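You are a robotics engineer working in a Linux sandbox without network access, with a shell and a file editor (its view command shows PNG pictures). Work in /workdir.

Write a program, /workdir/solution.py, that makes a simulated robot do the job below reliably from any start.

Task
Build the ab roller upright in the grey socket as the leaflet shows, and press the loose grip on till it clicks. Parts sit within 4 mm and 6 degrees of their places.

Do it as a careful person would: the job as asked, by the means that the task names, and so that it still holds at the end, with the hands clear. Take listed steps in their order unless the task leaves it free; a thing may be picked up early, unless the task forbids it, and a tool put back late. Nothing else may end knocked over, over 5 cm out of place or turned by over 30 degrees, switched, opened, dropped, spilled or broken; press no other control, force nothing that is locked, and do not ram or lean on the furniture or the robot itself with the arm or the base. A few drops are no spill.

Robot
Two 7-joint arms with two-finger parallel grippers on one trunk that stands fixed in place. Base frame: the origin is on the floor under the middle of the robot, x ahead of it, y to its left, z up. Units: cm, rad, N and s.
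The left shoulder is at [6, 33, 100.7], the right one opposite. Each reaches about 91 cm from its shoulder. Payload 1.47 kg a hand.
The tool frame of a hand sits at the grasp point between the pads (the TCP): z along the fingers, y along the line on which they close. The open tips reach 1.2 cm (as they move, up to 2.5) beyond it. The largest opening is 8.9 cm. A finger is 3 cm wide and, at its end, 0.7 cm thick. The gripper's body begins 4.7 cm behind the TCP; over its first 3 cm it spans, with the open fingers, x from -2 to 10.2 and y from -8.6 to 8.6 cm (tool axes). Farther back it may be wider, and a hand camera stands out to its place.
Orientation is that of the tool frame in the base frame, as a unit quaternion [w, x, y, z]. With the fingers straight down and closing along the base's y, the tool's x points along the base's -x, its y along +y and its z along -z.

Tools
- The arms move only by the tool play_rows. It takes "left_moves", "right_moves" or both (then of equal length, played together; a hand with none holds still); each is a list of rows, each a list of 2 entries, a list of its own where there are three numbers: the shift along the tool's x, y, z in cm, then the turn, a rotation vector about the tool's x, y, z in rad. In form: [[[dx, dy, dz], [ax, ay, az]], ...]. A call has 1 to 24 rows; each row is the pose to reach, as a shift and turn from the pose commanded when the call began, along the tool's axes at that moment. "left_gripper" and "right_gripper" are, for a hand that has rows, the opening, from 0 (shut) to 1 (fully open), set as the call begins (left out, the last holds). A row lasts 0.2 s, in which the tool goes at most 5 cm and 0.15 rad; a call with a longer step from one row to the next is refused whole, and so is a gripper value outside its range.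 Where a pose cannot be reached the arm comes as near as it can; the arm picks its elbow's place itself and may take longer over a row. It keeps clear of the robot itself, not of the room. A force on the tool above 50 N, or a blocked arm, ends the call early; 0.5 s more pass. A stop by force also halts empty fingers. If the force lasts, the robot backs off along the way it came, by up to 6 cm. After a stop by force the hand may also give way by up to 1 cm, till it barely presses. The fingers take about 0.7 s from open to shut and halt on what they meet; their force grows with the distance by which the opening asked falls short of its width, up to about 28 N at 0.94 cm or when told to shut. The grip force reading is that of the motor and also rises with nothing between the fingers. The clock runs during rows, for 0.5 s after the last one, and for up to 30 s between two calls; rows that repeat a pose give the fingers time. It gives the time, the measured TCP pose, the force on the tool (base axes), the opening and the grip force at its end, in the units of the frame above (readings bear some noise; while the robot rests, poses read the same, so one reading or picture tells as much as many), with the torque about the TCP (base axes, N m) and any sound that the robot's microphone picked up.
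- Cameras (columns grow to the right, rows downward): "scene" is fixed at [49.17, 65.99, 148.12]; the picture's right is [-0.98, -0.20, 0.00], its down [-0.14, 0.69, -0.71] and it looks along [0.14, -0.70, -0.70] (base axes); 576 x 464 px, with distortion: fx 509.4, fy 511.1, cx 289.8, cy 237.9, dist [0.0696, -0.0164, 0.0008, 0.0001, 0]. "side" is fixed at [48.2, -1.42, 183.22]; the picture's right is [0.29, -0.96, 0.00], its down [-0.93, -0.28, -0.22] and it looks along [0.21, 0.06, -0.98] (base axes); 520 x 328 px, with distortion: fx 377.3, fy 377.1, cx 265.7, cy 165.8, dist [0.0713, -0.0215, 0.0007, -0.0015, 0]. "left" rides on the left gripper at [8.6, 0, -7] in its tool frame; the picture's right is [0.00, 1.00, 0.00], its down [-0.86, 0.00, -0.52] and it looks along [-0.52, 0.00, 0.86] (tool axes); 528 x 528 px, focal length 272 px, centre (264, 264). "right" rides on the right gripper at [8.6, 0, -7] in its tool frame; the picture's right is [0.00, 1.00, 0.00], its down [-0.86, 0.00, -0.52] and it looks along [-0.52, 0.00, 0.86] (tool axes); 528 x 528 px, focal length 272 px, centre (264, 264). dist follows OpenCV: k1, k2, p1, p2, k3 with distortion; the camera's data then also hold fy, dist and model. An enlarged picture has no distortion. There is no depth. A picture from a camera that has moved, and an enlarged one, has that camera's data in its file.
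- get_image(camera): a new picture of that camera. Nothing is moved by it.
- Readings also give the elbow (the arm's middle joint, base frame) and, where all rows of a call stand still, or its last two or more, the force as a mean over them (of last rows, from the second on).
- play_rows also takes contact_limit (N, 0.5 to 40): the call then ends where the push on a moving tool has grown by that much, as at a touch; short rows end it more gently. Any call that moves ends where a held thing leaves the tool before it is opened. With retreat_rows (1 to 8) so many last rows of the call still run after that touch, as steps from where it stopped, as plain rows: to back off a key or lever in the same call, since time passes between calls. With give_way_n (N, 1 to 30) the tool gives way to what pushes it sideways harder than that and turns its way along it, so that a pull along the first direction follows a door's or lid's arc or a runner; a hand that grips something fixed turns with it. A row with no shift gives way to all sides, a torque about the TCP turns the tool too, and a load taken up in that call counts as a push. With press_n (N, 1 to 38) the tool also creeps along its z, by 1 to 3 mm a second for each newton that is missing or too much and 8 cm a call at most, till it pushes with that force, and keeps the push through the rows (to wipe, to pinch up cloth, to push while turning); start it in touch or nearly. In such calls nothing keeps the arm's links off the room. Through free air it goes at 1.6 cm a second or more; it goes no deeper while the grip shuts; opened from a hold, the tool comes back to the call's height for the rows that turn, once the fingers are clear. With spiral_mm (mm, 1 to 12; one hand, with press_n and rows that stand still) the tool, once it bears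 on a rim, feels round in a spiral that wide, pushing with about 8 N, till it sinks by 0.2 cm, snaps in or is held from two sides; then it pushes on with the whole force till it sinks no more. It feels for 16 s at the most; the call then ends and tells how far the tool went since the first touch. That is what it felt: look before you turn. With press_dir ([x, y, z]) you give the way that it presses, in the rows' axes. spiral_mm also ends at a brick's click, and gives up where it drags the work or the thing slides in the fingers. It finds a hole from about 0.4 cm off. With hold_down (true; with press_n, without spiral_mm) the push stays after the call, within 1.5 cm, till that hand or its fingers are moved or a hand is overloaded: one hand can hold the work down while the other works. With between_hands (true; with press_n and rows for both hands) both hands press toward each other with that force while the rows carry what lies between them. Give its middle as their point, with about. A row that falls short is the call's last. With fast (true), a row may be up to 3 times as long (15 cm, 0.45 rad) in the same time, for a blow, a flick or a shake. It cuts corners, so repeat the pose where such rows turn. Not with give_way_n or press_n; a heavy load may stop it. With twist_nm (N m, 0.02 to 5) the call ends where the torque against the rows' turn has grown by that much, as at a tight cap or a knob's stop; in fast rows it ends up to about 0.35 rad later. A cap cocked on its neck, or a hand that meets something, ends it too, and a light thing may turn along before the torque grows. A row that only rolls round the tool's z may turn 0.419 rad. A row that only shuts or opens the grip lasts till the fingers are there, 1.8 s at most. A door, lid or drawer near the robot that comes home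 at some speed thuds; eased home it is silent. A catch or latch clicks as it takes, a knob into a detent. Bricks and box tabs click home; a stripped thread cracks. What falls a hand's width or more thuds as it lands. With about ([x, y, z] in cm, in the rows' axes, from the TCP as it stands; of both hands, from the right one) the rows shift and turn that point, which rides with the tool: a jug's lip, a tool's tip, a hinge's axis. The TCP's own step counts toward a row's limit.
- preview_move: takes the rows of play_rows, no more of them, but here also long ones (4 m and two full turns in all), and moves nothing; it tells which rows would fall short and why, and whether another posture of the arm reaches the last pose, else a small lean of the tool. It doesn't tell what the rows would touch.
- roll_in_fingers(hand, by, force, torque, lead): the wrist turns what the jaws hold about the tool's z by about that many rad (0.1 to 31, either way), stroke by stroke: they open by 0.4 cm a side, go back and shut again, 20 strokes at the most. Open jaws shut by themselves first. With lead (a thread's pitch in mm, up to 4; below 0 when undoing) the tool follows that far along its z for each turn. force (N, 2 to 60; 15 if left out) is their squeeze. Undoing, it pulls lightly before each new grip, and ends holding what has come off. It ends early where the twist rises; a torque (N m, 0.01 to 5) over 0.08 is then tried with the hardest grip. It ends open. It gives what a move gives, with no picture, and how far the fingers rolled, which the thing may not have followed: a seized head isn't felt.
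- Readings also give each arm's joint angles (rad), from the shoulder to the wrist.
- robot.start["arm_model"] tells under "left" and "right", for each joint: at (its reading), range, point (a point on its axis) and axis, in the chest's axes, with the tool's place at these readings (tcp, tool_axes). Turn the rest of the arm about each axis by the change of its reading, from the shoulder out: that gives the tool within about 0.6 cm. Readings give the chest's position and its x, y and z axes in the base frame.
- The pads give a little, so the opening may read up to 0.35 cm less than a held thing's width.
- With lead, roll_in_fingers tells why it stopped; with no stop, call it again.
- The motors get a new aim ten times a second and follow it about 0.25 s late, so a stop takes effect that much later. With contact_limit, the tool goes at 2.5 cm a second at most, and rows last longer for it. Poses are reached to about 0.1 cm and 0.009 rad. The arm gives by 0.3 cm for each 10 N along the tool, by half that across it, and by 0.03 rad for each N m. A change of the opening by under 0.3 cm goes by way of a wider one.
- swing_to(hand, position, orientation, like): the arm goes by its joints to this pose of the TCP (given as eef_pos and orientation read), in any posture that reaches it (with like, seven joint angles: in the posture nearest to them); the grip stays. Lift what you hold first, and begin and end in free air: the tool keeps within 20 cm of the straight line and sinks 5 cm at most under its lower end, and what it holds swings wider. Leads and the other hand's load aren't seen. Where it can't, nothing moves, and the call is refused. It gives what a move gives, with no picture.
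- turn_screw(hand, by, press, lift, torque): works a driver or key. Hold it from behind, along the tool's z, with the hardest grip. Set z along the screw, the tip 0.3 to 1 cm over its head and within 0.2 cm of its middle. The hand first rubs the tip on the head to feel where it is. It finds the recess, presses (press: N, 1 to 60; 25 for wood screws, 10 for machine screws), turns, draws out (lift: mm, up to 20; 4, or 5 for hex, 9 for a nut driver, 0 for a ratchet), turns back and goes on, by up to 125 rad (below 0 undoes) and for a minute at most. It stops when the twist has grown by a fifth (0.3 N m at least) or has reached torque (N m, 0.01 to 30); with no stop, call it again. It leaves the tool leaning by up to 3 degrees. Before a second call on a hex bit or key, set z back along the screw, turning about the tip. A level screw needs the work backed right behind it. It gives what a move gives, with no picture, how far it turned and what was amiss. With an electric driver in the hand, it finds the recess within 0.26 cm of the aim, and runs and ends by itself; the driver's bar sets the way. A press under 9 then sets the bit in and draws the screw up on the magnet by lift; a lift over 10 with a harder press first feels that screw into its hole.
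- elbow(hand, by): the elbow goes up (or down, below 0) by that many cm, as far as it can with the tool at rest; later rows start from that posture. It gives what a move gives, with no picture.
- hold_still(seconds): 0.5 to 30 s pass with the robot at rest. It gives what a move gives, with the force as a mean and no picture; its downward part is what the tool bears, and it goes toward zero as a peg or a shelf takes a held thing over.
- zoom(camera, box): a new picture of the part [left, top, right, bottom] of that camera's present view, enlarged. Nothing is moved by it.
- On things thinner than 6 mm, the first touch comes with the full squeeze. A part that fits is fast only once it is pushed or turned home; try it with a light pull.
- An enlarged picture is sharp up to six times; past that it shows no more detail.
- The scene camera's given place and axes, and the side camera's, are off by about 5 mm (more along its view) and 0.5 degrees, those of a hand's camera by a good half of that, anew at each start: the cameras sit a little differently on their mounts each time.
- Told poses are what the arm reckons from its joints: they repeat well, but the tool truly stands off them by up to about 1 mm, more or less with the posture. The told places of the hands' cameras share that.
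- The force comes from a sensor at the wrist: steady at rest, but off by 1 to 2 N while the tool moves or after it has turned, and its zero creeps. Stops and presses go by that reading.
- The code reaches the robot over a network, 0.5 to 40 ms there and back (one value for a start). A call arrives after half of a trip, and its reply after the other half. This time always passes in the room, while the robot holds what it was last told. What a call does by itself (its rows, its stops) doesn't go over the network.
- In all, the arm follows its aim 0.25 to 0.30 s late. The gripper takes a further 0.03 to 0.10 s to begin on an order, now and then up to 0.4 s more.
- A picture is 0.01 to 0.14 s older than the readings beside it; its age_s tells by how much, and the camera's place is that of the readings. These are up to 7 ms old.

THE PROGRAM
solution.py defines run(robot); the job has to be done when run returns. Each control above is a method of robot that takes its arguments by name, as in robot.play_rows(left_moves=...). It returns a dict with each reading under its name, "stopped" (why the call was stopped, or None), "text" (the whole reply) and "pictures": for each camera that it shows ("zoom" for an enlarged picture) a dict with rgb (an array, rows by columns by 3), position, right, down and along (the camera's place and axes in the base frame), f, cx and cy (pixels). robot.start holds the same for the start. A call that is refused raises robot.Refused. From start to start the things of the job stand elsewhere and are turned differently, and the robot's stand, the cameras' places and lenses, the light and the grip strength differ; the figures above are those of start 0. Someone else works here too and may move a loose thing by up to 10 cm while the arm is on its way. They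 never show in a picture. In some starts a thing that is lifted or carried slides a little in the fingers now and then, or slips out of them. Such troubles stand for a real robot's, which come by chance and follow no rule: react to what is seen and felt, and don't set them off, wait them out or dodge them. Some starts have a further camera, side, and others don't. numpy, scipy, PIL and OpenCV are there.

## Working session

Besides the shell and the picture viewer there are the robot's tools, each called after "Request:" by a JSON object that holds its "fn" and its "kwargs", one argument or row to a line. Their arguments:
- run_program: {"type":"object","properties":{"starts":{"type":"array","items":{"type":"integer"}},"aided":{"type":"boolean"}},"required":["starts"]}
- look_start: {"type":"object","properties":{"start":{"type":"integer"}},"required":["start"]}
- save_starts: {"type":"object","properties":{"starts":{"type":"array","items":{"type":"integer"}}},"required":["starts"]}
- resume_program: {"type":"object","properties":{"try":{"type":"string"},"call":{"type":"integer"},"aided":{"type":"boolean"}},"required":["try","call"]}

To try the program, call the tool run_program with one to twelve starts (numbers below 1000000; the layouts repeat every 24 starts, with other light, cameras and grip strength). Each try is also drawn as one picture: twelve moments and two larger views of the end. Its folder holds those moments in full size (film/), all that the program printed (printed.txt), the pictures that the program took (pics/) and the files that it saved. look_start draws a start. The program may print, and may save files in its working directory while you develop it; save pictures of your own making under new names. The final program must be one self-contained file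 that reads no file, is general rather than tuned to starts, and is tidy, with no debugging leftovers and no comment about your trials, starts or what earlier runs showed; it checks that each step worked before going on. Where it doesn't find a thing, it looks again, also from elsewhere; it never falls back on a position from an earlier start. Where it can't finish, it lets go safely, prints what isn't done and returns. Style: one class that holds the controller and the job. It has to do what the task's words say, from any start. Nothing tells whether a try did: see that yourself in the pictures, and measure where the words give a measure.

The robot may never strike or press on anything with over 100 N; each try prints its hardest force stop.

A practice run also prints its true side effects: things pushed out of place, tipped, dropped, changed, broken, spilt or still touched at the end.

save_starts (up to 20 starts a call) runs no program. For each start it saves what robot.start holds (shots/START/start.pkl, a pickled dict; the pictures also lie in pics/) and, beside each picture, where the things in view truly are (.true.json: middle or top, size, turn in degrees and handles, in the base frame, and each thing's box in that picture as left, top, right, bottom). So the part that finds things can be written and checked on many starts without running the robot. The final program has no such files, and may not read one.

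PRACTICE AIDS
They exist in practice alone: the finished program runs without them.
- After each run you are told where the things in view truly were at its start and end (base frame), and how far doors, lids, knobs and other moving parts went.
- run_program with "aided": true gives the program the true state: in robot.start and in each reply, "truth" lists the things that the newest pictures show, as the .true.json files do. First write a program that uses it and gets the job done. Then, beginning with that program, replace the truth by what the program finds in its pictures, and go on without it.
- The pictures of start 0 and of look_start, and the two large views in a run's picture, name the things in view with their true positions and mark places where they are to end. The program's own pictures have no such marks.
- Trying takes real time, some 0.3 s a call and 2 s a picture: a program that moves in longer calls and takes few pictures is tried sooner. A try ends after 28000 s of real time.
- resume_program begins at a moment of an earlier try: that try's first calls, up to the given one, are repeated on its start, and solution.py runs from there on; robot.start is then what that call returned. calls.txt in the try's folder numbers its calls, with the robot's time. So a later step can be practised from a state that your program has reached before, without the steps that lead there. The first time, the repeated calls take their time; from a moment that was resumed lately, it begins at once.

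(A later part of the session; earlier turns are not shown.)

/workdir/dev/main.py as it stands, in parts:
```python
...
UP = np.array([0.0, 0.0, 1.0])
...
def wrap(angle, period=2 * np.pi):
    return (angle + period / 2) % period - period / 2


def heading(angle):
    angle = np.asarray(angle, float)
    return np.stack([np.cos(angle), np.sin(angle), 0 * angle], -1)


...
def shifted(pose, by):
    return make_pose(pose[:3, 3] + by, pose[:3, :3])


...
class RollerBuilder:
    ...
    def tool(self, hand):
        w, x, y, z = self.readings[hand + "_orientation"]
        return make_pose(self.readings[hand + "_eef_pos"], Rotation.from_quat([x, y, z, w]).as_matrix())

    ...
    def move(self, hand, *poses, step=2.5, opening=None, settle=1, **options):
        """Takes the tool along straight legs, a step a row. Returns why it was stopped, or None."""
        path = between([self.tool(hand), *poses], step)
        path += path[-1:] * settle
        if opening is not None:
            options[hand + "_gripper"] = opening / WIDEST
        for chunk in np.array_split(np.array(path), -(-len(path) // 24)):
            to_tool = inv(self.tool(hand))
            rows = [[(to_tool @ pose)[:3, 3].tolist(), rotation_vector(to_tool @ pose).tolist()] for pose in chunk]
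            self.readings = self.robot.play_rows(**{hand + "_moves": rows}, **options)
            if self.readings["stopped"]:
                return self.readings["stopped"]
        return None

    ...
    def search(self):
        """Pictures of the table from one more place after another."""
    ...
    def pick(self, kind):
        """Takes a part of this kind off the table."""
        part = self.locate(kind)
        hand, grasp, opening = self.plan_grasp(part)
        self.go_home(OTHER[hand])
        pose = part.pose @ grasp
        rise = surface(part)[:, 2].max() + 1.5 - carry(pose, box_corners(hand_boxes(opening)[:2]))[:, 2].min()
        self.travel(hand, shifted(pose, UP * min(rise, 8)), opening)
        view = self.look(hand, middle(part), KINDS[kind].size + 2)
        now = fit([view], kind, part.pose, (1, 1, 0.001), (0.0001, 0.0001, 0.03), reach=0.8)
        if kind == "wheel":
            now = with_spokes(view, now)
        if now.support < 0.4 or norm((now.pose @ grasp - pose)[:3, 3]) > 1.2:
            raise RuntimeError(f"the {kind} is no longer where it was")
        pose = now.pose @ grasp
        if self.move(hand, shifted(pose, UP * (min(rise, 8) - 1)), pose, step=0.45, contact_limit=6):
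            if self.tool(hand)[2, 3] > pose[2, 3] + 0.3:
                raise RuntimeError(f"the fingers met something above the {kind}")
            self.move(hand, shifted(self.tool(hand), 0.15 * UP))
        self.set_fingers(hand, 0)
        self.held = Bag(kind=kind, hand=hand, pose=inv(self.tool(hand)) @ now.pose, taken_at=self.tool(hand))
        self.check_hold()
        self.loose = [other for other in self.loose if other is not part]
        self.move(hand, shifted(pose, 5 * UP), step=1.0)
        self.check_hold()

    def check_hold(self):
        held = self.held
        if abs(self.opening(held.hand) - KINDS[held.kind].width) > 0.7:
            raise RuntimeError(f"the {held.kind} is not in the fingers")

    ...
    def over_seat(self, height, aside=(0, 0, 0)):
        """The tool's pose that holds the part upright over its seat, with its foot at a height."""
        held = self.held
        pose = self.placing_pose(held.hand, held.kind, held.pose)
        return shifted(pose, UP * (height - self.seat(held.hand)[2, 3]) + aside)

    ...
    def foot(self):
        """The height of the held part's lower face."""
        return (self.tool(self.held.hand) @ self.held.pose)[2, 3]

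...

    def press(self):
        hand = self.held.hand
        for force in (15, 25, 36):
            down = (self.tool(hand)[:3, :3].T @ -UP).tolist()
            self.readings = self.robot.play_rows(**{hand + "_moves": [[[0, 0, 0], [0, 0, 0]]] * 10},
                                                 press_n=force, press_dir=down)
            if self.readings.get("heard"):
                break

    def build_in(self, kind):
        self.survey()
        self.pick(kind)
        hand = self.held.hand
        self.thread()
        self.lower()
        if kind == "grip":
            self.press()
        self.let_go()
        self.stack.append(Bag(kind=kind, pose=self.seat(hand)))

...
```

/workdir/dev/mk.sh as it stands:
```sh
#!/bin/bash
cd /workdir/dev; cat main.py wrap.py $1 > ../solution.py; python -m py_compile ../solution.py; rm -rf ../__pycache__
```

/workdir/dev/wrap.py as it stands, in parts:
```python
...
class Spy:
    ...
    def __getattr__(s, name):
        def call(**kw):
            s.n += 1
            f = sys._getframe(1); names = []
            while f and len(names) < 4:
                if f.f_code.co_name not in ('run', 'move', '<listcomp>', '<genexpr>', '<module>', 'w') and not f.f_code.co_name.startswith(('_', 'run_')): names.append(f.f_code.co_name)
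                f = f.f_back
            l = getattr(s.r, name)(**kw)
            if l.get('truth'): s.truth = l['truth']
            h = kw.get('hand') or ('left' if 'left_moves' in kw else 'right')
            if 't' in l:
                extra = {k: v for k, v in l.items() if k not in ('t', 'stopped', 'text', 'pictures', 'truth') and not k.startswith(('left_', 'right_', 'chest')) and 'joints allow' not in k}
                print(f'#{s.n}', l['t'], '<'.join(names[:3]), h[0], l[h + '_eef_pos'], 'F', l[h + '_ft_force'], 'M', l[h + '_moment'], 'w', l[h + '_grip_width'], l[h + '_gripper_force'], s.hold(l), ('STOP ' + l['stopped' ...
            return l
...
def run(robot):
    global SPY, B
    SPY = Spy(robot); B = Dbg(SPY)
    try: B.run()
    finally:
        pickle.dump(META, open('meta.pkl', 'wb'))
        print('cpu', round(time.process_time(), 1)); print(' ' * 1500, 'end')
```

Request:
{"fn": "run_program", "kwargs": {
  "starts": [1,2,3,4,5,6],
  "aided": true
}}

```text
start 1: the program ran to its end; ended at 320 s after 182 calls; force stops 0; side effects: none; picture: runs/009_start1/film.png
truly, at the start (base frame, cm): roller axle middle [54.4, 20.5, 77.5], turned -13.0 degrees; spacer ring middle [62.2, -10.2, 74.5], turned -34.0 degrees; roller wheel middle [75.3, 25.6, 75.5], turned -161.0 degrees; roller wheel middle [72.9, -27.5, 75.5], turned -5.0 degrees; spacer ring middle [57.5, -30.2, 74.5], turned -62.0 degrees; roller grip middle [54.2, -42.6, 79.2], turned -71.0 degrees; axle rest middle [54.9, 22.4, 75.7], turned -103.0 degrees
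truly, at the end (base frame, cm): roller axle middle [71.0, -6.0, 88.5], turned -28.0 degrees; spacer ring middle [71.0, -6.0, 86.5], turned -33.0 degrees; roller wheel middle [71.0, -6.0, 91.5], turned -162.0 degrees; roller wheel middle [71.0, -6.0, 88.5], turned -18.0 degrees; spacer ring middle [71.0, -6.0, 93.5], turned -44.0 degrees; roller grip middle [71.0, -6.0, 99.3], turned -38.0 degrees; axle rest middle [54.9, 22.5, 75.7], turned -102.0 degrees
he tool changed by as much as was asked; the commanded pose now lies on the row's line, as far along as the tool got"}
#174 303.9 press<build_in<build_in r [70.43, -6.17, 101.38] F [-0.8, -0.8, 13.6] M [-0.12, 0.03, -0.02] w 2.97 28.1 IN [-1.6  0.1  1.5] tilt 0  EXTRA {'heard': 'snap'}
#175 306.1 set_fingers<let_go<build_in r [70.42, -6.2, 101.39] F [-0.1, -0.4, 0.2] M [0.02, 0.01, 0.04] w 5.97 0.1   
#176 308.4 let_go<build_in<build_in r [64.01, -8.88, 103.17] F [0.3, -0.4, -0.1] M [0.03, 0.0, 0.05] w 5.97 0.1   
#177 311.2 travel<go_home<survey l [43.96, 29.05, 107.09] F [0.5, -0.2, -0.1] M [0.02, 0.05, 0.02] w 8.88 0.0   
#178 314.1 travel<go_home<survey r [44.05, -29.1, 106.98] F [0.1, 0.1, -0.2] M [-0.01, 0.02, 0.0] w 5.97 0.0   
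#179 317.9 go_home<survey<survey r [43.98, -29.05, 106.98] F [-0.1, -0.1, 0.4] M [0.01, 0.02, 0.02] w 5.97 0.0   
#180 319.7 set_fingers<go_home<survey r [43.98, -29.06, 106.98] F [-0.1, 0.0, 0.3] M [0.0, 0.03, 0.0] w 8.88 0.1   
   survey 
cpu 12.5
                                                                                                                                                                                                                                                                                                                                                                                                                                                                                                                                                                                                                                                                                                                                                                                                                                                                                                                                                                                                                                                                                                                                                                                                                                                                                                                                                                                                                                                                                                                                                             end

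start 2: the program ran to its end; ended at 320 s after 180 calls; force stops 0; side effects: none; picture: runs/009_start2/film.png
truly, at the start (base frame, cm): roller axle middle [57.6, 25.0, 77.5], turned -10.0 degrees; spacer ring middle [61.7, -9.2, 74.5], turned -94.0 degrees; roller wheel middle [75.3, 24.3, 75.5], turned -148.0 degrees; roller wheel middle [75.9, -32.9, 75.5], turned -11.0 degrees; spacer ring middle [61.0, -19.7, 74.5], turned -9.0 degrees; roller grip middle [62.3, -40.4, 79.2], turned -87.0 degrees; axle rest middle [58.0, 27.0, 75.7], turned -100.0 degrees
truly, at the end (base frame, cm): roller axle middle [71.0, -6.0, 88.5], turned -28.0 degrees; spacer ring middle [71.0, -6.0, 86.5], turned -96.0 degrees; roller wheel middle [71.0, -6.0, 91.5], turned -163.0 degrees; roller wheel middle [71.1, -6.0, 88.5], turned -17.0 degrees; spacer ring middle [71.0, -6.1, 93.5], turned -2.0 degrees; roller grip middle [71.0, -6.0, 99.3], turned -57.0 degrees; axle rest middle [58.0, 27.0, 75.7], turned -100.0 degrees
.58, -6.0, 101.37] F [-1.0, -1.5, 25.1] M [-0.18, 0.08, -0.01] w 2.9 27.4 IN [-1.7  0.1  1.3] tilt 0  
#172 304.2 press<build_in<build_in r [70.74, -5.87, 101.31] F [-1.2, -1.7, 35.7] M [-0.07, -0.16, 0.01] w 2.9 27.2 IN [-1.7  0.1  1.2] tilt 1  
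#173 306.0 set_fingers<let_go<build_in r [70.37, -6.1, 98.09] F [0.0, -0.2, -0.1] M [0.02, -0.02, 0.02] w 6.04 0.0   
#174 308.3 let_go<build_in<build_in r [63.97, -8.9, 100.86] F [-0.5, -0.2, -0.2] M [0.01, -0.05, -0.01] w 6.04 0.1   
#175 311.1 travel<go_home<survey l [43.97, 29.03, 106.95] F [-0.4, 0.1, 0.1] M [-0.02, -0.03, -0.01] w 8.88 0.1   
#176 314.3 travel<go_home<survey r [43.97, -29.09, 107.01] F [-0.1, 0.2, 0.0] M [-0.02, -0.01, -0.02] w 6.04 0.1   
#177 317.9 go_home<survey<survey r [43.94, -28.96, 107.0] F [0.0, 0.1, 0.1] M [-0.01, 0.01, -0.02] w 6.04 0.1   
#178 319.7 set_fingers<go_home<survey r [43.94, -28.95, 107.0] F [0.1, 0.1, 0.2] M [-0.01, 0.03, -0.02] w 8.88 0.1   
   survey wheel [60.68 53.15 75.86] 0.00
cpu 12.1
                                                                                                                                                                                                                                                                                                                                                                                                                                                                                                                                                                                                                                                                                                                                                                                                                                                                                                                                                                                                                                                                                                                                                                                                                                                                                                                                                                                                                                                                                                                                                             end

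start 3: the program crashed; ended at 113 s after 76 calls; force stops 0; side effects: roller axle is still touched; picture: runs/009_start3/film.png
truly, at the start (base frame, cm): roller axle middle [56.2, 15.1, 77.5], turned 6.0 degrees; spacer ring middle [53.8, -22.3, 74.5], turned -73.0 degrees; roller wheel middle [73.1, 20.7, 75.5], turned -127.0 degrees; roller wheel middle [73.7, -26.6, 75.5], turned -25.0 degrees; spacer ring middle [54.2, -30.0, 74.5], turned -34.0 degrees; roller grip middle [54.7, -42.6, 79.2], turned -63.0 degrees; axle rest middle [56.0, 17.1, 75.7], turned -84.0 degrees
truly, at the end (base frame, cm): roller axle middle [71.2, -6.4, 95.9], turned -23.0 degrees; spacer ring middle [53.8, -22.3, 74.5], turned -73.0 degrees; roller wheel middle [73.1, 20.7, 75.5], turned -127.0 degrees; roller wheel middle [73.7, -26.6, 75.5], turned -25.0 degrees; spacer ring middle [54.2, -30.0, 74.5], turned -34.0 degrees; roller grip middle [54.7, -42.6, 79.2], turned -63.0 degrees; axle rest middle [56.0, 17.1, 75.7], turned -84.0 degrees; leaflet middle [102.7, -14.8, 87.3], turned -86.0 degrees
ow lies on the row's line, as far along as the tool got"}
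#76 113.0 thread<build_in<build_in l [70.74, -6.12, 96.25] F [-0.2, 0.0, -1.4] M [0.0, -0.01, 0.02] w 1.56 21.4 IN [-0.1  0.   0.6] tilt 0  
cpu 5.0
                                                                                                                                                                                                                                                                                                                                                                                                                                                                                                                                                                                                                                                                                                                                                                                                                                                                                                                                                                                                                                                                                                                                                                                                                                                                                                                                                                                                                                                                                                                                                             end
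Traceback (most recent call last):
  File "solution.py", line 1059, in run
    try: B.run()
         ~~~~~^^
  File "solution.py", line 988, in run
    self.build_in(kind)
    ~~~~~~~~~~~~~^^^^^^
  File "solution.py", line 1054, in build_in
    print('=====', kind); return super().build_in(kind)
                                 ~~~~~~~~~~~~~~~~^^^^^^
  File "solution.py", line 967, in build_in
    self.thread()
    ~~~~~~~~~~~^^
  File "solution.py", line 929, in thread
    raise RuntimeError(f"the {held.kind} does not go in")
RuntimeError: the axle does not go in

start 4: the program ran to its end; ended at 322 s after 182 calls; force stops 0; side effects: none; picture: runs/009_start4/film.png
truly, at the start (base frame, cm): roller axle middle [54.9, 13.3, 77.5], turned 8.0 degrees; spacer ring middle [54.2, -21.5, 74.5], turned -53.0 degrees; roller wheel middle [74.6, 17.1, 75.5], turned -114.0 degrees; roller wheel middle [75.9, -26.4, 75.5], turned -23.0 degrees; spacer ring middle [54.7, -30.8, 74.5], turned -42.0 degrees; roller grip middle [58.0, -37.9, 79.2], turned -84.0 degrees; axle rest middle [54.7, 15.3, 75.7], turned -82.0 degrees
truly, at the end (base frame, cm): roller axle middle [71.0, -6.0, 88.5], turned -29.0 degrees; spacer ring middle [71.0, -6.0, 86.5], turned -44.0 degrees; roller wheel middle [71.1, -6.0, 91.5], turned -90.0 degrees; roller wheel middle [71.0, -6.0, 88.5], turned -17.0 degrees; spacer ring middle [71.1, -6.0, 93.5], turned -23.0 degrees; roller grip middle [71.0, -6.0, 99.3], turned -56.0 degrees; axle rest middle [54.7, 15.3, 75.7], turned -82.0 degrees
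 tool changed by as much as was asked; the commanded pose now lies on the row's line, as far along as the tool got"}
#174 306.1 press<build_in<build_in r [70.54, -6.02, 101.3] F [-1.0, -1.2, 14.8] M [-0.2, 0.18, 0.01] w 2.92 27.5 IN [-1.5  0.1  1.4] tilt 0  EXTRA {'heard': 'snap'}
#175 308.7 set_fingers<let_go<build_in r [70.51, -6.05, 101.31] F [0.1, 0.1, 0.1] M [-0.02, 0.02, -0.01] w 6.0 0.0   
#176 311.1 let_go<build_in<build_in r [64.0, -8.63, 103.05] F [0.0, -0.2, 0.2] M [-0.01, 0.03, 0.01] w 6.0 0.0   
#177 313.9 travel<go_home<survey l [43.97, 29.03, 107.02] F [-0.3, 0.0, 0.2] M [0.0, -0.01, -0.01] w 8.88 0.1   
#178 316.8 travel<go_home<survey r [43.97, -29.05, 107.12] F [-0.1, -0.3, -0.5] M [0.04, -0.06, 0.01] w 6.05 0.1   
#179 320.3 go_home<survey<survey r [43.97, -28.98, 106.95] F [-0.1, -0.2, -0.1] M [0.03, -0.03, 0.0] w 6.05 0.1   
#180 322.1 set_fingers<go_home<survey r [43.96, -29.0, 106.96] F [-0.1, -0.2, 0.0] M [0.03, 0.0, 0.02] w 8.88 0.1   
   survey 
cpu 13.0
                                                                                                                                                                                                                                                                                                                                                                                                                                                                                                                                                                                                                                                                                                                                                                                                                                                                                                                                                                                                                                                                                                                                                                                                                                                                                                                                                                                                                                                             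                                                                                                end

start 5: the program ran to its end; ended at 325 s after 179 calls; force stops 0; side effects: none; picture: runs/009_start5/film.png
truly, at the start (base frame, cm): roller axle middle [57.7, 9.9, 77.5], turned -4.0 degrees; spacer ring middle [54.4, -15.7, 74.5], turned -36.0 degrees; roller wheel middle [76.3, 25.3, 75.5], turned -142.0 degrees; roller wheel middle [77.3, -27.3, 75.5], turned -38.0 degrees; spacer ring middle [61.4, -23.0, 74.5], turned -56.0 degrees; roller grip middle [62.6, -45.7, 79.2], turned -90.0 degrees; axle rest middle [57.9, 12.0, 75.7], turned -94.0 degrees
truly, at the end (base frame, cm): roller axle middle [71.0, -6.0, 88.5], turned -27.0 degrees; spacer ring middle [71.1, -6.0, 86.5], turned -32.0 degrees; roller wheel middle [71.0, -6.0, 91.5], turned -163.0 degrees; roller wheel middle [71.0, -6.0, 88.5], turned -19.0 degrees; spacer ring middle [71.0, -6.0, 93.5], turned -44.0 degrees; roller grip middle [71.0, -6.0, 99.3], turned -54.0 degrees; axle rest middle [57.9, 12.0, 75.7], turned -94.0 degrees
e tool changed by as much as was asked; the commanded pose now lies on the row's line, as far along as the tool got"}
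#171 307.8 press<build_in<build_in r [70.54, -6.12, 101.36] F [-1.3, -0.9, 15.0] M [-0.12, 0.18, -0.02] w 2.92 28.1 IN [-1.6 -0.   1.4] tilt 0  EXTRA {'heard': 'snap'}
#172 310.0 set_fingers<let_go<build_in r [70.52, -6.13, 101.37] F [-0.4, -0.2, 0.2] M [0.0, 0.0, 0.0] w 5.99 0.2   
#173 312.6 let_go<build_in<build_in r [64.01, -8.91, 103.07] F [-0.4, 0.3, 0.3] M [-0.03, 0.01, -0.04] w 5.99 0.1   
#174 315.5 travel<go_home<survey l [43.93, 28.96, 107.02] F [0.6, 0.2, 0.3] M [-0.02, 0.1, -0.02] w 8.84 0.0   
#175 318.3 travel<go_home<survey r [44.11, -29.03, 107.15] F [0.2, -0.1, 0.6] M [-0.02, 0.1, -0.02] w 5.99 0.0   
#176 323.4 go_home<survey<survey r [44.03, -29.03, 107.0] F [0.6, -0.2, 0.7] M [0.0, 0.15, -0.01] w 5.99 0.2   
#177 325.2 set_fingers<go_home<survey r [44.03, -29.03, 107.0] F [0.4, 0.0, 0.7] M [-0.02, 0.13, -0.03] w 8.88 0.2   
   survey 
cpu 12.8
                                                                                                                                                                                                                                                                                                                                                                                                                                                                                                                                                                                                                                                                                                                                                                                                                                                                                                                                                                                                                                                                                                                                                                                                                                                                                                                                                                                                                                                                                                                                                             end

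start 6: the program ran to its end; ended at 330 s after 184 calls; force stops 0; side effects: none; picture: runs/009_start6/film.png
truly, at the start (base frame, cm): roller axle middle [56.7, 14.0, 77.5], turned -21.0 degrees; spacer ring middle [55.9, -23.6, 74.5], turned -92.0 degrees; roller wheel middle [76.9, 22.5, 75.5], turned -162.0 degrees; roller wheel middle [77.6, -33.9, 75.5], turned -20.0 degrees; spacer ring middle [61.1, -32.1, 74.5], turned -37.0 degrees; roller grip middle [52.9, -43.2, 79.2], turned -115.0 degrees
truly, at the end (base frame, cm): roller axle middle [71.0, -6.0, 88.5], turned -28.0 degrees; spacer ring middle [71.0, -6.0, 86.5], turned -80.0 degrees; roller wheel middle [71.0, -6.0, 91.5], turned -162.0 degrees; roller wheel middle [71.0, -6.0, 88.5], turned -17.0 degrees; spacer ring middle [71.0, -6.0, 93.5], turned -15.0 degrees; roller grip middle [71.0, -6.0, 99.3], turned -80.0 degrees; axle rest middle [57.4, 15.9, 75.7], turned -111.0 degrees
0.8 press<build_in<build_in r [70.53, -6.14, 101.33] F [-1.2, -1.3, 24.2] M [-0.16, 0.05, 0.03] w 2.92 27.8 IN [-1.6  0.   1.4] tilt 0  
#176 313.4 press<build_in<build_in r [70.69, -6.16, 101.24] F [-0.6, -0.7, 35.8] M [-0.02, -0.21, 0.03] w 2.92 28.0 IN [-1.5  0.   1.4] tilt 1  
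#177 314.9 set_fingers<let_go<build_in r [70.34, -6.18, 97.8] F [0.3, -0.4, -0.3] M [0.05, -0.02, 0.06] w 6.04 0.1   
#178 317.3 let_go<build_in<build_in r [63.97, -9.02, 100.65] F [-0.4, -0.2, 0.1] M [0.03, -0.01, 0.02] w 6.04 0.1   
#179 320.1 travel<go_home<survey l [44.02, 29.08, 107.01] F [0.7, -0.4, 0.0] M [0.02, 0.09, 0.01] w 8.87 0.1   
#180 323.5 travel<go_home<survey r [43.94, -29.0, 106.94] F [0.1, -0.7, -0.2] M [0.08, 0.0, 0.06] w 6.04 0.2   
#181 328.4 go_home<survey<survey r [43.99, -29.04, 107.02] F [0.2, -0.2, -0.5] M [0.03, -0.02, 0.02] w 6.04 0.0   
#182 330.0 set_fingers<go_home<survey r [43.97, -29.04, 106.98] F [0.4, -0.1, -0.3] M [0.02, 0.02, 0.01] w 8.87 0.0   
   survey 
cpu 12.6
                                                                                                                                                                                                                                                                                                                                                                                                                                                                                                                                                                                                                                                                                                                                                                                                                                                                                                                                                                                                                                                                                                                                                                                                                                                                                                                                                                                                                                                                                                                                                             end
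```

```bash
cd /workdir && sed -i "s/' ' \* 1500/' ' * 2500/" dev/wrap.py && python - <<'E'
w=open('/workdir/dev/wrap.py').read()
w=w.replace("and 'joints allow' not in k}","and 'joints allow' not in k and not k.startswith('stopped')}")
w=w.replace("""'<'.join(names[:3])""","""'<'.join(n for n in names[:3] if n != 'build_in')""")
w=w.replace("l['stopped'][8:90]","l['stopped'][8:90].replace('the force on the tool changed by as much as was asked', 'touch')[:60]")
open('/workdir/dev/wrap.py','w').write(w)
E
grep -n "fit calib\|fit find_s" runs/009_start3/printed.txt; sed -n '/===== axle/,/^#48/p' runs/009_start3/printed.txt | grep -v "go_home\|aim_camera" | sed 's/<build_in//g' | cut -c1-190; for s in 2 6; do grep -B3 -A2 "press" runs/009_start$s/printed.txt | sed 's/<build_in//g' | sed 's/the force on the tool changed by as much as was asked//g' | cut -c1-330; done
```

```text
6:   fit calibrate fingers pic - [ 0.11  0.2  -0.14] sup 0.93
8:   fit calibrate fingers pic - [-0.38  0.05  0.2 ] sup 0.93
11:   fit find_socket socket pic 13 [70.99 -5.97 78.04] z [-0.   0.  57.3] yaw -90 sup 1.00
12:   fit find_socket socket pic 14 [70.99 -6.02 77.97] z [-0.    0.01 57.3 ] yaw -90 sup 1.00
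15:   fit find_socket socket pic 17 [71.   -6.06 78.03] z [ 0.  -0.  57.3] yaw -90 sup 1.00
16:   fit find_socket socket pic 18 [71.01 -6.1  77.95] z [-0.    0.01 57.3 ] yaw -90 sup 1.00
===== axle
   survey ring [ 53.91 -22.15  73.38] 1.00; ring [ 54.23 -30.01  73.61] 1.00; grip [ 54.65 -42.69  79.09] 1.00; axle [55.48 22.78 77.1 ] 0.99; wheel [72.83 20.84 75.79] 0.88; wheel [ 73.14 -
   fit measure axle pic 27 [56.14 15.07 77.43] z [  5.91 -56.99  -0.21] yaw 96 sup 0.97 err [-0.06 -0.03 -0.07] tilt 90 yaw 6.0
#28 40.8 travel<pick l [56.17, 14.62, 83.73] F [0.8, 0.7, 0.4] M [-0.12, 0.11, 0.03] w 5.0 0.1   
   fit pick axle pic 29 [56.14 15.12 77.43] z [  5.81 -57.    -0.21] yaw 96 sup 0.99 err [-0.06  0.02 -0.07] tilt 90 yaw 6.0
#30 44.5 pick l [56.25, 14.7, 78.06] F [-0.3, 0.2, 0.4] M [-0.04, -0.04, -0.01] w 5.0 0.1   
#31 46.2 set_fingers<pick l [56.26, 14.71, 78.08] F [0.2, -0.4, 0.6] M [-0.01, 0.03, 0.04] w 1.56 21.7   
#32 48.0 pick l [56.12, 14.69, 83.02] F [-0.2, 0.4, -1.3] M [-0.11, -0.02, 0.0] w 1.56 22.5 IN [-0.1 -0.   0.7] tilt 90  
#33 51.4 travel<thread l [61.1, 7.5, 97.0] F [0.5, -0.2, -1.4] M [0.0, 0.07, 0.0] w 1.56 21.8 IN [-0.1 -0.   0.7] tilt 59  
#34 54.4 travel<thread l [70.48, -5.65, 96.93] F [0.8, -0.2, -0.9] M [0.07, 0.09, -0.01] w 1.56 22.4 IN [-0.1 -0.   0.7] tilt 1  
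   fit see_held axle pic 36 [70.9  -5.93 96.59] z [-0.63 -0.55 57.29] yaw -30 sup 0.96 err [-0.1  -0.03 -0.01] tilt 1 yaw -27.0
#37 59.0 thread l [70.58, -5.76, 94.78] F [0.7, -0.2, -1.2] M [0.05, 0.04, -0.01] w 1.56 21.9 IN [-0.1 -0.   0.6] tilt 1  
   fit see_held axle pic 38 [70.95 -6.03 94.39] z [ 0.15  0.37 57.3 ] yaw -30 sup 0.96 err [-0.05 -0.03 -0.01] tilt 1 yaw -24.0
#39 60.1 thread l [70.57, -5.76, 94.54] F [0.6, -0.4, -1.4] M [0.05, 0.01, 0.02] w 1.56 22.3 IN [-0.1 -0.   0.6] tilt 0  
#40 62.7 thread l [70.63, -5.74, 93.31] F [-0.3, 0.1, -1.1] M [0.02, 0.19, -0.02] w 1.56 22.1 IN [-0.2 -0.   0.7] tilt 0 STOP in row 10 (left hand): the force on the tool changed by as much 
#41 64.5 thread l [70.61, -5.71, 95.87] F [0.0, 0.5, -1.1] M [-0.01, 0.03, -0.06] w 1.56 21.8 IN [-0.1  0.   0.7] tilt 0  
#42 66.2 thread l [70.6, -5.69, 94.77] F [-0.2, 0.2, -1.5] M [-0.03, -0.01, -0.01] w 1.56 21.7 IN [-0.1  0.   0.7] tilt 0  
   fit see_held axle pic 43 [70.99 -5.98 94.37] z [ 0.38  0.04 57.3 ] yaw -30 sup 0.96 err [-0.11  0.02 -0.03] tilt 0 yaw -24.0
#44 67.3 thread l [70.6, -5.73, 94.52] F [0.1, -0.1, -1.2] M [0.01, 0.03, -0.01] w 1.56 21.7 IN [-0.2 -0.   0.7] tilt 0  
#45 69.8 thread l [70.61, -5.75, 93.31] F [-0.2, 0.7, -1.3] M [0.07, 0.03, -0.01] w 1.56 21.7 IN [-0.1 -0.   0.7] tilt 0 STOP in row 10 (left hand): the force on the tool changed by as much 
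#46 71.6 thread l [70.62, -5.82, 95.91] F [-0.2, -0.1, -1.4] M [0.01, -0.02, 0.02] w 1.56 21.7 IN [-0.1 -0.   0.7] tilt 0  
#47 73.3 thread l [70.92, -5.72, 94.78] F [0.1, 0.1, -1.4] M [0.0, 0.0, -0.02] w 1.56 22.3 IN [-0.1  0.   0.7] tilt 0  
   fit see_held axle pic 48 [71.3  -5.99 94.39] z [-0.12 -0.09 57.3 ] yaw -30 sup 0.96 err [-0.1   0.01 -0.01] tilt 0 yaw -23.0
#49 74.4 thread l [70.92, -5.74, 94.55] F [-0.2, 0.4, -1.6] M [-0.02, -0.04, -0.01] w 1.56 21.5 IN [-0.1 -0.   0.6] tilt 0  
#50 76.7 thread l [70.9, -5.71, 93.67] F [-0.8, 0.0, -0.7] M [0.01, 0.16, 0.0] w 1.56 21.7 IN [-0.1 -0.   0.7] tilt 0 STOP in row 9 (left hand): the force on the tool changed by as much as w
#51 78.4 thread l [70.92, -5.74, 96.25] F [0.5, -0.3, -1.1] M [0.04, 0.09, -0.01] w 1.56 21.6 IN [-0.1 -0.   0.6] tilt 0  
#52 80.0 thread l [70.81, -5.48, 94.83] F [0.1, -0.3, -1.4] M [0.0, 0.02, 0.03] w 1.56 22.3 IN [-0.1  0.   0.7] tilt 0  
   fit see_held axle pic 53 [71.18 -5.74 94.45] z [ 0.28  0.14 57.3 ] yaw -30 sup 0.97 err [-0.12  0.06 -0.05] tilt 0 yaw -23.0
#54 81.0 thread l [70.8, -5.48, 94.5] F [-0.1, -0.2, -1.2] M [0.02, 0.05, 0.02] w 1.56 21.5 IN [-0.1  0.   0.7] tilt 0  
#55 83.4 thread l [70.71, -5.48, 93.58] F [-0.6, -0.7, -0.6] M [-0.03, 0.1, 0.02] w 1.56 22.0 IN [-0.1  0.   0.7] tilt 0 STOP in row 9 (left hand): the force on the tool changed by as much a
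#56 85.2 thread l [70.75, -5.48, 96.18] F [0.0, -0.1, -1.7] M [0.0, -0.03, 0.02] w 1.56 21.9 IN [-0.1  0.1  0.7] tilt 0  
#57 86.7 thread l [70.5, -5.43, 94.77] F [0.1, -0.4, -1.8] M [0.01, -0.04, 0.05] w 1.56 21.0 IN [-0.1  0.   0.6] tilt 0  
   fit see_held axle pic 58 [70.88 -5.69 94.37] z [ 0.24  0.29 57.3 ] yaw -30 sup 0.97 err [-0.02  0.01 -0.03] tilt 0 yaw -23.0
#59 87.8 thread l [70.4, -5.47, 94.52] F [0.2, -0.3, -1.3] M [0.01, 0.02, 0.03] w 1.56 22.2 IN [-0.2 -0.1  0.7] tilt 0  
#60 90.6 thread l [70.36, -5.54, 93.34] F [1.1, -1.7, -0.9] M [-0.21, -0.1, -0.02] w 1.56 22.0 IN [-0.1  0.   0.6] tilt 1 STOP in row 11 (left hand): the force on the tool changed by as much
#61 92.3 thread l [70.41, -5.47, 95.89] F [-0.1, 0.1, -1.8] M [-0.02, -0.05, -0.02] w 1.56 21.8 IN [-0.1 -0.   0.7] tilt 0  
#62 94.1 thread l [70.27, -5.75, 94.82] F [0.0, 0.3, -1.4] M [-0.01, 0.0, -0.03] w 1.56 21.8 IN [-0.2  0.   0.6] tilt 0  
   fit see_held axle pic 63 [70.66 -6.01 94.43] z [-0.1   0.04 57.3 ] yaw -30 sup 0.96 err [-0.04 -0.01  0.03] tilt 0 yaw -23.0
#64 95.2 thread l [70.29, -5.76, 94.52] F [-0.1, 0.1, -1.7] M [-0.01, -0.03, -0.02] w 1.56 21.9 IN [-0.2 -0.   0.7] tilt 0  
#65 97.6 thread l [70.3, -5.79, 93.51] F [0.3, 0.4, -0.8] M [0.02, 0.07, -0.05] w 1.56 22.0 IN [-0.1  0.   0.7] tilt 0 STOP in row 9 (left hand): the force on the tool changed by as much as 
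#66 99.4 thread l [70.2, -5.74, 96.01] F [0.2, -0.2, -1.0] M [0.03, 0.07, 0.01] w 1.56 21.8 IN [-0.1 -0.   0.7] tilt 0  
#67 100.9 thread l [70.49, -6.1, 94.83] F [0.2, 0.2, -1.1] M [0.01, 0.06, -0.03] w 1.56 21.9 IN [-0.2  0.1  0.6] tilt 0  
   fit see_held axle pic 68 [70.9  -6.36 94.41] z [-0.12 -0.01 57.3 ] yaw -30 sup 0.97 err [-0.    0.04  0.01] tilt 0 yaw -23.0
#69 102.0 thread l [70.35, -6.08, 94.56] F [0.1, -0.1, -1.0] M [0.04, 0.06, 0.01] w 1.56 22.1 IN [-0.1 -0.   0.6] tilt 0  
#70 104.5 thread l [70.42, -6.0, 93.56] F [0.3, 0.8, -0.7] M [0.07, 0.0, -0.03] w 1.56 21.9 IN [-0.1  0.   0.7] tilt 0 STOP in row 10 (left hand): the force on the tool changed by as much as
#71 106.2 thread l [70.43, -6.07, 96.11] F [-0.1, 0.3, -1.6] M [-0.02, -0.03, -0.02] w 1.56 21.6 IN [-0.1  0.1  0.7] tilt 0  
#72 107.8 thread l [70.76, -6.08, 94.84] F [-0.2, 0.5, -1.4] M [-0.03, -0.02, -0.05] w 1.56 21.6 IN [-0.2 -0.   0.6] tilt 0  
   fit see_held axle pic 73 [71.15 -6.32 94.43] z [ 0.19  0.07 57.3 ] yaw -30 sup 0.97 err [-0.05 -0.02  0.03] tilt 0 yaw -23.0
#74 108.9 thread l [70.73, -6.08, 94.51] F [0.4, 0.5, -1.2] M [-0.02, 0.05, -0.09] w 1.56 21.8 IN [-0.1  0.   0.7] tilt 0  
#75 111.2 thread l [70.75, -6.06, 93.74] F [-0.3, 0.4, -0.5] M [0.06, 0.05, 0.01] w 1.56 21.5 IN [-0.2 -0.   0.6] tilt 0 STOP in row 9 (left hand): the force on the tool changed by as much a
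#76 113.0 thread l [70.74, -6.12, 96.25] F [-0.2, 0.0, -1.4] M [0.0, -0.01, 0.02] w 1.56 21.4 IN [-0.1  0.   0.6] tilt 0  
cpu 5.0
                                                                                                                                                                                              
Traceback (most recent call last):
  File "solution.py", line 1059, in run
    try: B.run()
         ~~~~~^^
  File "solution.py", line 988, in run
    self.build_in(kind)
    ~~~~~~~~~~~~~^^^^^^
  File "solution.py", line 1054, in build_in
    print('=====', kind); return super().build_in(kind)
                                 ~~~~~~~~~~~~~~~~^^^^^^
  File "solution.py", line 967, in build_in
    self.thread()
    ~~~~~~~~~~~^^
  File "solution.py", line 929, in thread
    raise RuntimeError(f"the {held.kind} does not go in")
RuntimeError: the axle does not go in
#167 291.3 thread r [70.51, -6.08, 107.26] F [-0.2, -0.3, -0.3] M [-0.02, -0.05, 0.0] w 2.9 28.4 IN [-1.6  0.   1.4] tilt 0  
#168 294.4 lower r [70.43, -6.14, 101.87] F [0.1, -0.2, -0.4] M [0.01, -0.04, 0.0] w 2.9 27.4 IN [-1.6  0.1  1.4] tilt 0  
#169 296.6 lower r [70.54, -6.12, 101.4] F [0.1, -0.6, -1.6] M [-0.15, -0.16, -0.03] w 2.9 27.3 IN [-1.6  0.1  1.3] tilt 0 STOP in row 8 (right hand): ; the  EXTRA {'heard': 'snap', 'stopped in row 8 (right hand)': "; the commanded pose now lies on the row's line, as far along as the tool got"}
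#170 299.1 press r [70.48, -6.06, 101.4] F [-0.7, -1.3, 14.7] M [-0.27, 0.16, -0.02] w 2.9 27.9 IN [-1.7  0.1  1.4] tilt 0  
#171 301.7 press r [70.58, -6.0, 101.37] F [-1.0, -1.5, 25.1] M [-0.18, 0.08, -0.01] w 2.9 27.4 IN [-1.7  0.1  1.3] tilt 0  
#172 304.2 press r [70.74, -5.87, 101.31] F [-1.2, -1.7, 35.7] M [-0.07, -0.16, 0.01] w 2.9 27.2 IN [-1.7  0.1  1.2] tilt 1  
#173 306.0 set_fingers<let_go r [70.37, -6.1, 98.09] F [0.0, -0.2, -0.1] M [0.02, -0.02, 0.02] w 6.04 0.0   
#174 308.3 let_go r [63.97, -8.9, 100.86] F [-0.5, -0.2, -0.2] M [0.01, -0.05, -0.01] w 6.04 0.1   
#171 300.7 thread r [70.34, -6.21, 107.22] F [-0.3, 0.0, -0.5] M [0.0, -0.06, -0.03] w 2.92 28.2 IN [-1.5  0.1  1.5] tilt 1  
#172 303.8 lower r [70.4, -6.11, 101.82] F [0.0, 0.1, 0.5] M [-0.08, 0.09, -0.04] w 2.92 28.1 IN [-1.5  0.1  1.5] tilt 0  
#173 305.8 lower r [70.42, -6.2, 101.37] F [-0.3, -0.9, 1.4] M [-0.12, 0.07, 0.03] w 2.92 27.0 IN [-1.4  0.1  1.5] tilt 0 STOP in row 7 (right hand): ; the  EXTRA {'heard': 'snap', 'stopped in row 7 (right hand)': "; the commanded pose now lies on the row's line, as far along as the tool got"}
#174 308.3 press r [70.45, -6.17, 101.36] F [-1.3, -1.2, 15.2] M [-0.22, 0.07, 0.0] w 2.92 28.1 IN [-1.5  0.   1.6] tilt 0  
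#175 310.8 press r [70.53, -6.14, 101.33] F [-1.2, -1.3, 24.2] M [-0.16, 0.05, 0.03] w 2.92 27.8 IN [-1.6  0.   1.4] tilt 0  
#176 313.4 press r [70.69, -6.16, 101.24] F [-0.6, -0.7, 35.8] M [-0.02, -0.21, 0.03] w 2.92 28.0 IN [-1.5  0.   1.4] tilt 1  
#177 314.9 set_fingers<let_go r [70.34, -6.18, 97.8] F [0.3, -0.4, -0.3] M [0.05, -0.02, 0.06] w 6.04 0.1   
#178 317.3 let_go r [63.97, -9.02, 100.65] F [-0.4, -0.2, 0.1] M [0.03, -0.01, 0.02] w 6.04 0.1   
```

```bash
cd /workdir && cat > dev/sum.py <<'E'
import sys,re,glob,numpy as np
for d in sorted(sum((glob.glob(f'/workdir/runs/{a}*') for a in sys.argv[1:]),[]),key=lambda p:(p.split('_')[0],int(re.sub(r'\D','',p.split('_')[1])))):
    out=[];cur=None;last=None
    for l in open(d+'/printed.txt'):
        if l.startswith('====='): cur=l.split()[1];last=None
        m=re.search(r'IN \[(.*?)\] tilt (\d+)',l)
        if m:
            v=np.array(m[1].split(),float)
            if last is not None and np.abs(v-last).max()>.25: out.append(f'{l.split()[0]} {cur} slid {(v-last).round(1)} tilt {m[2]} in {l.split()[2]}')
            last=v
        elif l.startswith('#') and 'set_fingers' in l: last=None
        if 'STOP' in l and ' lower' not in l and ' press' not in l: out.append(f"{l.split()[0]} {cur} {l.split()[2].split('<')[0]} {l[l.index('STOP'):][:60].strip()}")
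        m=re.search(r"'heard': '(.*?)'",l)
        if m: out.append(f'{l.split()[0]} {cur} heard {m[1]}')
        if l.startswith(('!!','Runtime','Not done','Done')) or 'Error' in l: out.append(l.strip()[:150])
    print(d.split('/')[-1],'|',' | '.join(out[:14]))
E
python dev/sum.py 008 009 | cut -c1-500
python - <<'E'
s=open('/workdir/dev/main.py').read()
s=s.replace('''            self.check_hold()
            if not stopped:
                return
''','''            if stopped:
                stopped = self.move(hand, *[self.over_seat(self.foot() - 0.035 * i, aside + 0.2 * heading(i * np.pi / 3))
                                            for i in range(24)], settle=0, contact_limit=12)
                stopped = stopped or self.move(hand, self.over_seat(entry - 2, aside), step=0.15, settle=0, contact_limit=8)
            self.check_hold()
            if not stopped:
                return
''')
i=s.index('    def press(self):'); j=s.index('    def build_in')
s=s[:i]+'''    def press(self):
        hand = self.held.hand
        for force in (18, 28, 38):
            self.move(hand, shifted(self.tool(hand), -1.5 * UP), step=0.07, settle=0, contact_limit=force)
            if self.clicked:
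                break

'''+s[j:]
s=s.replace('''            if self.readings["stopped"]:
                return self''','''            self.clicked |= "snap" in str(self.readings.get("heard"))
            if self.readings["stopped"]:
                return self''')
open('/workdir/dev/main.py','w').write(s)
E
dev/mk.sh
```

```text
008_start0 | #171 grip heard snap
009_start1 | #174 grip heard snap
009_start2 | #169 grip heard snap
009_start3 | #40 axle thread STOP in row 10 (left hand): the force on the tool changed by | #45 axle thread STOP in row 10 (left hand): the force on the tool changed by | #50 axle thread STOP in row 9 (left hand): the force on the tool changed by | #55 axle thread STOP in row 9 (left hand): the force on the tool changed by | #60 axle thread STOP in row 11 (left hand): the force on the tool changed by | #65 axle thread STOP in row 9 (left hand): the force on the tool changed by | #70 axle thread 
009_start4 | #39 axle thread STOP in row 10 (left hand): the force on the tool changed by | #174 grip heard snap
009_start5 | #171 grip heard snap
009_start6 | #173 grip heard snap
```

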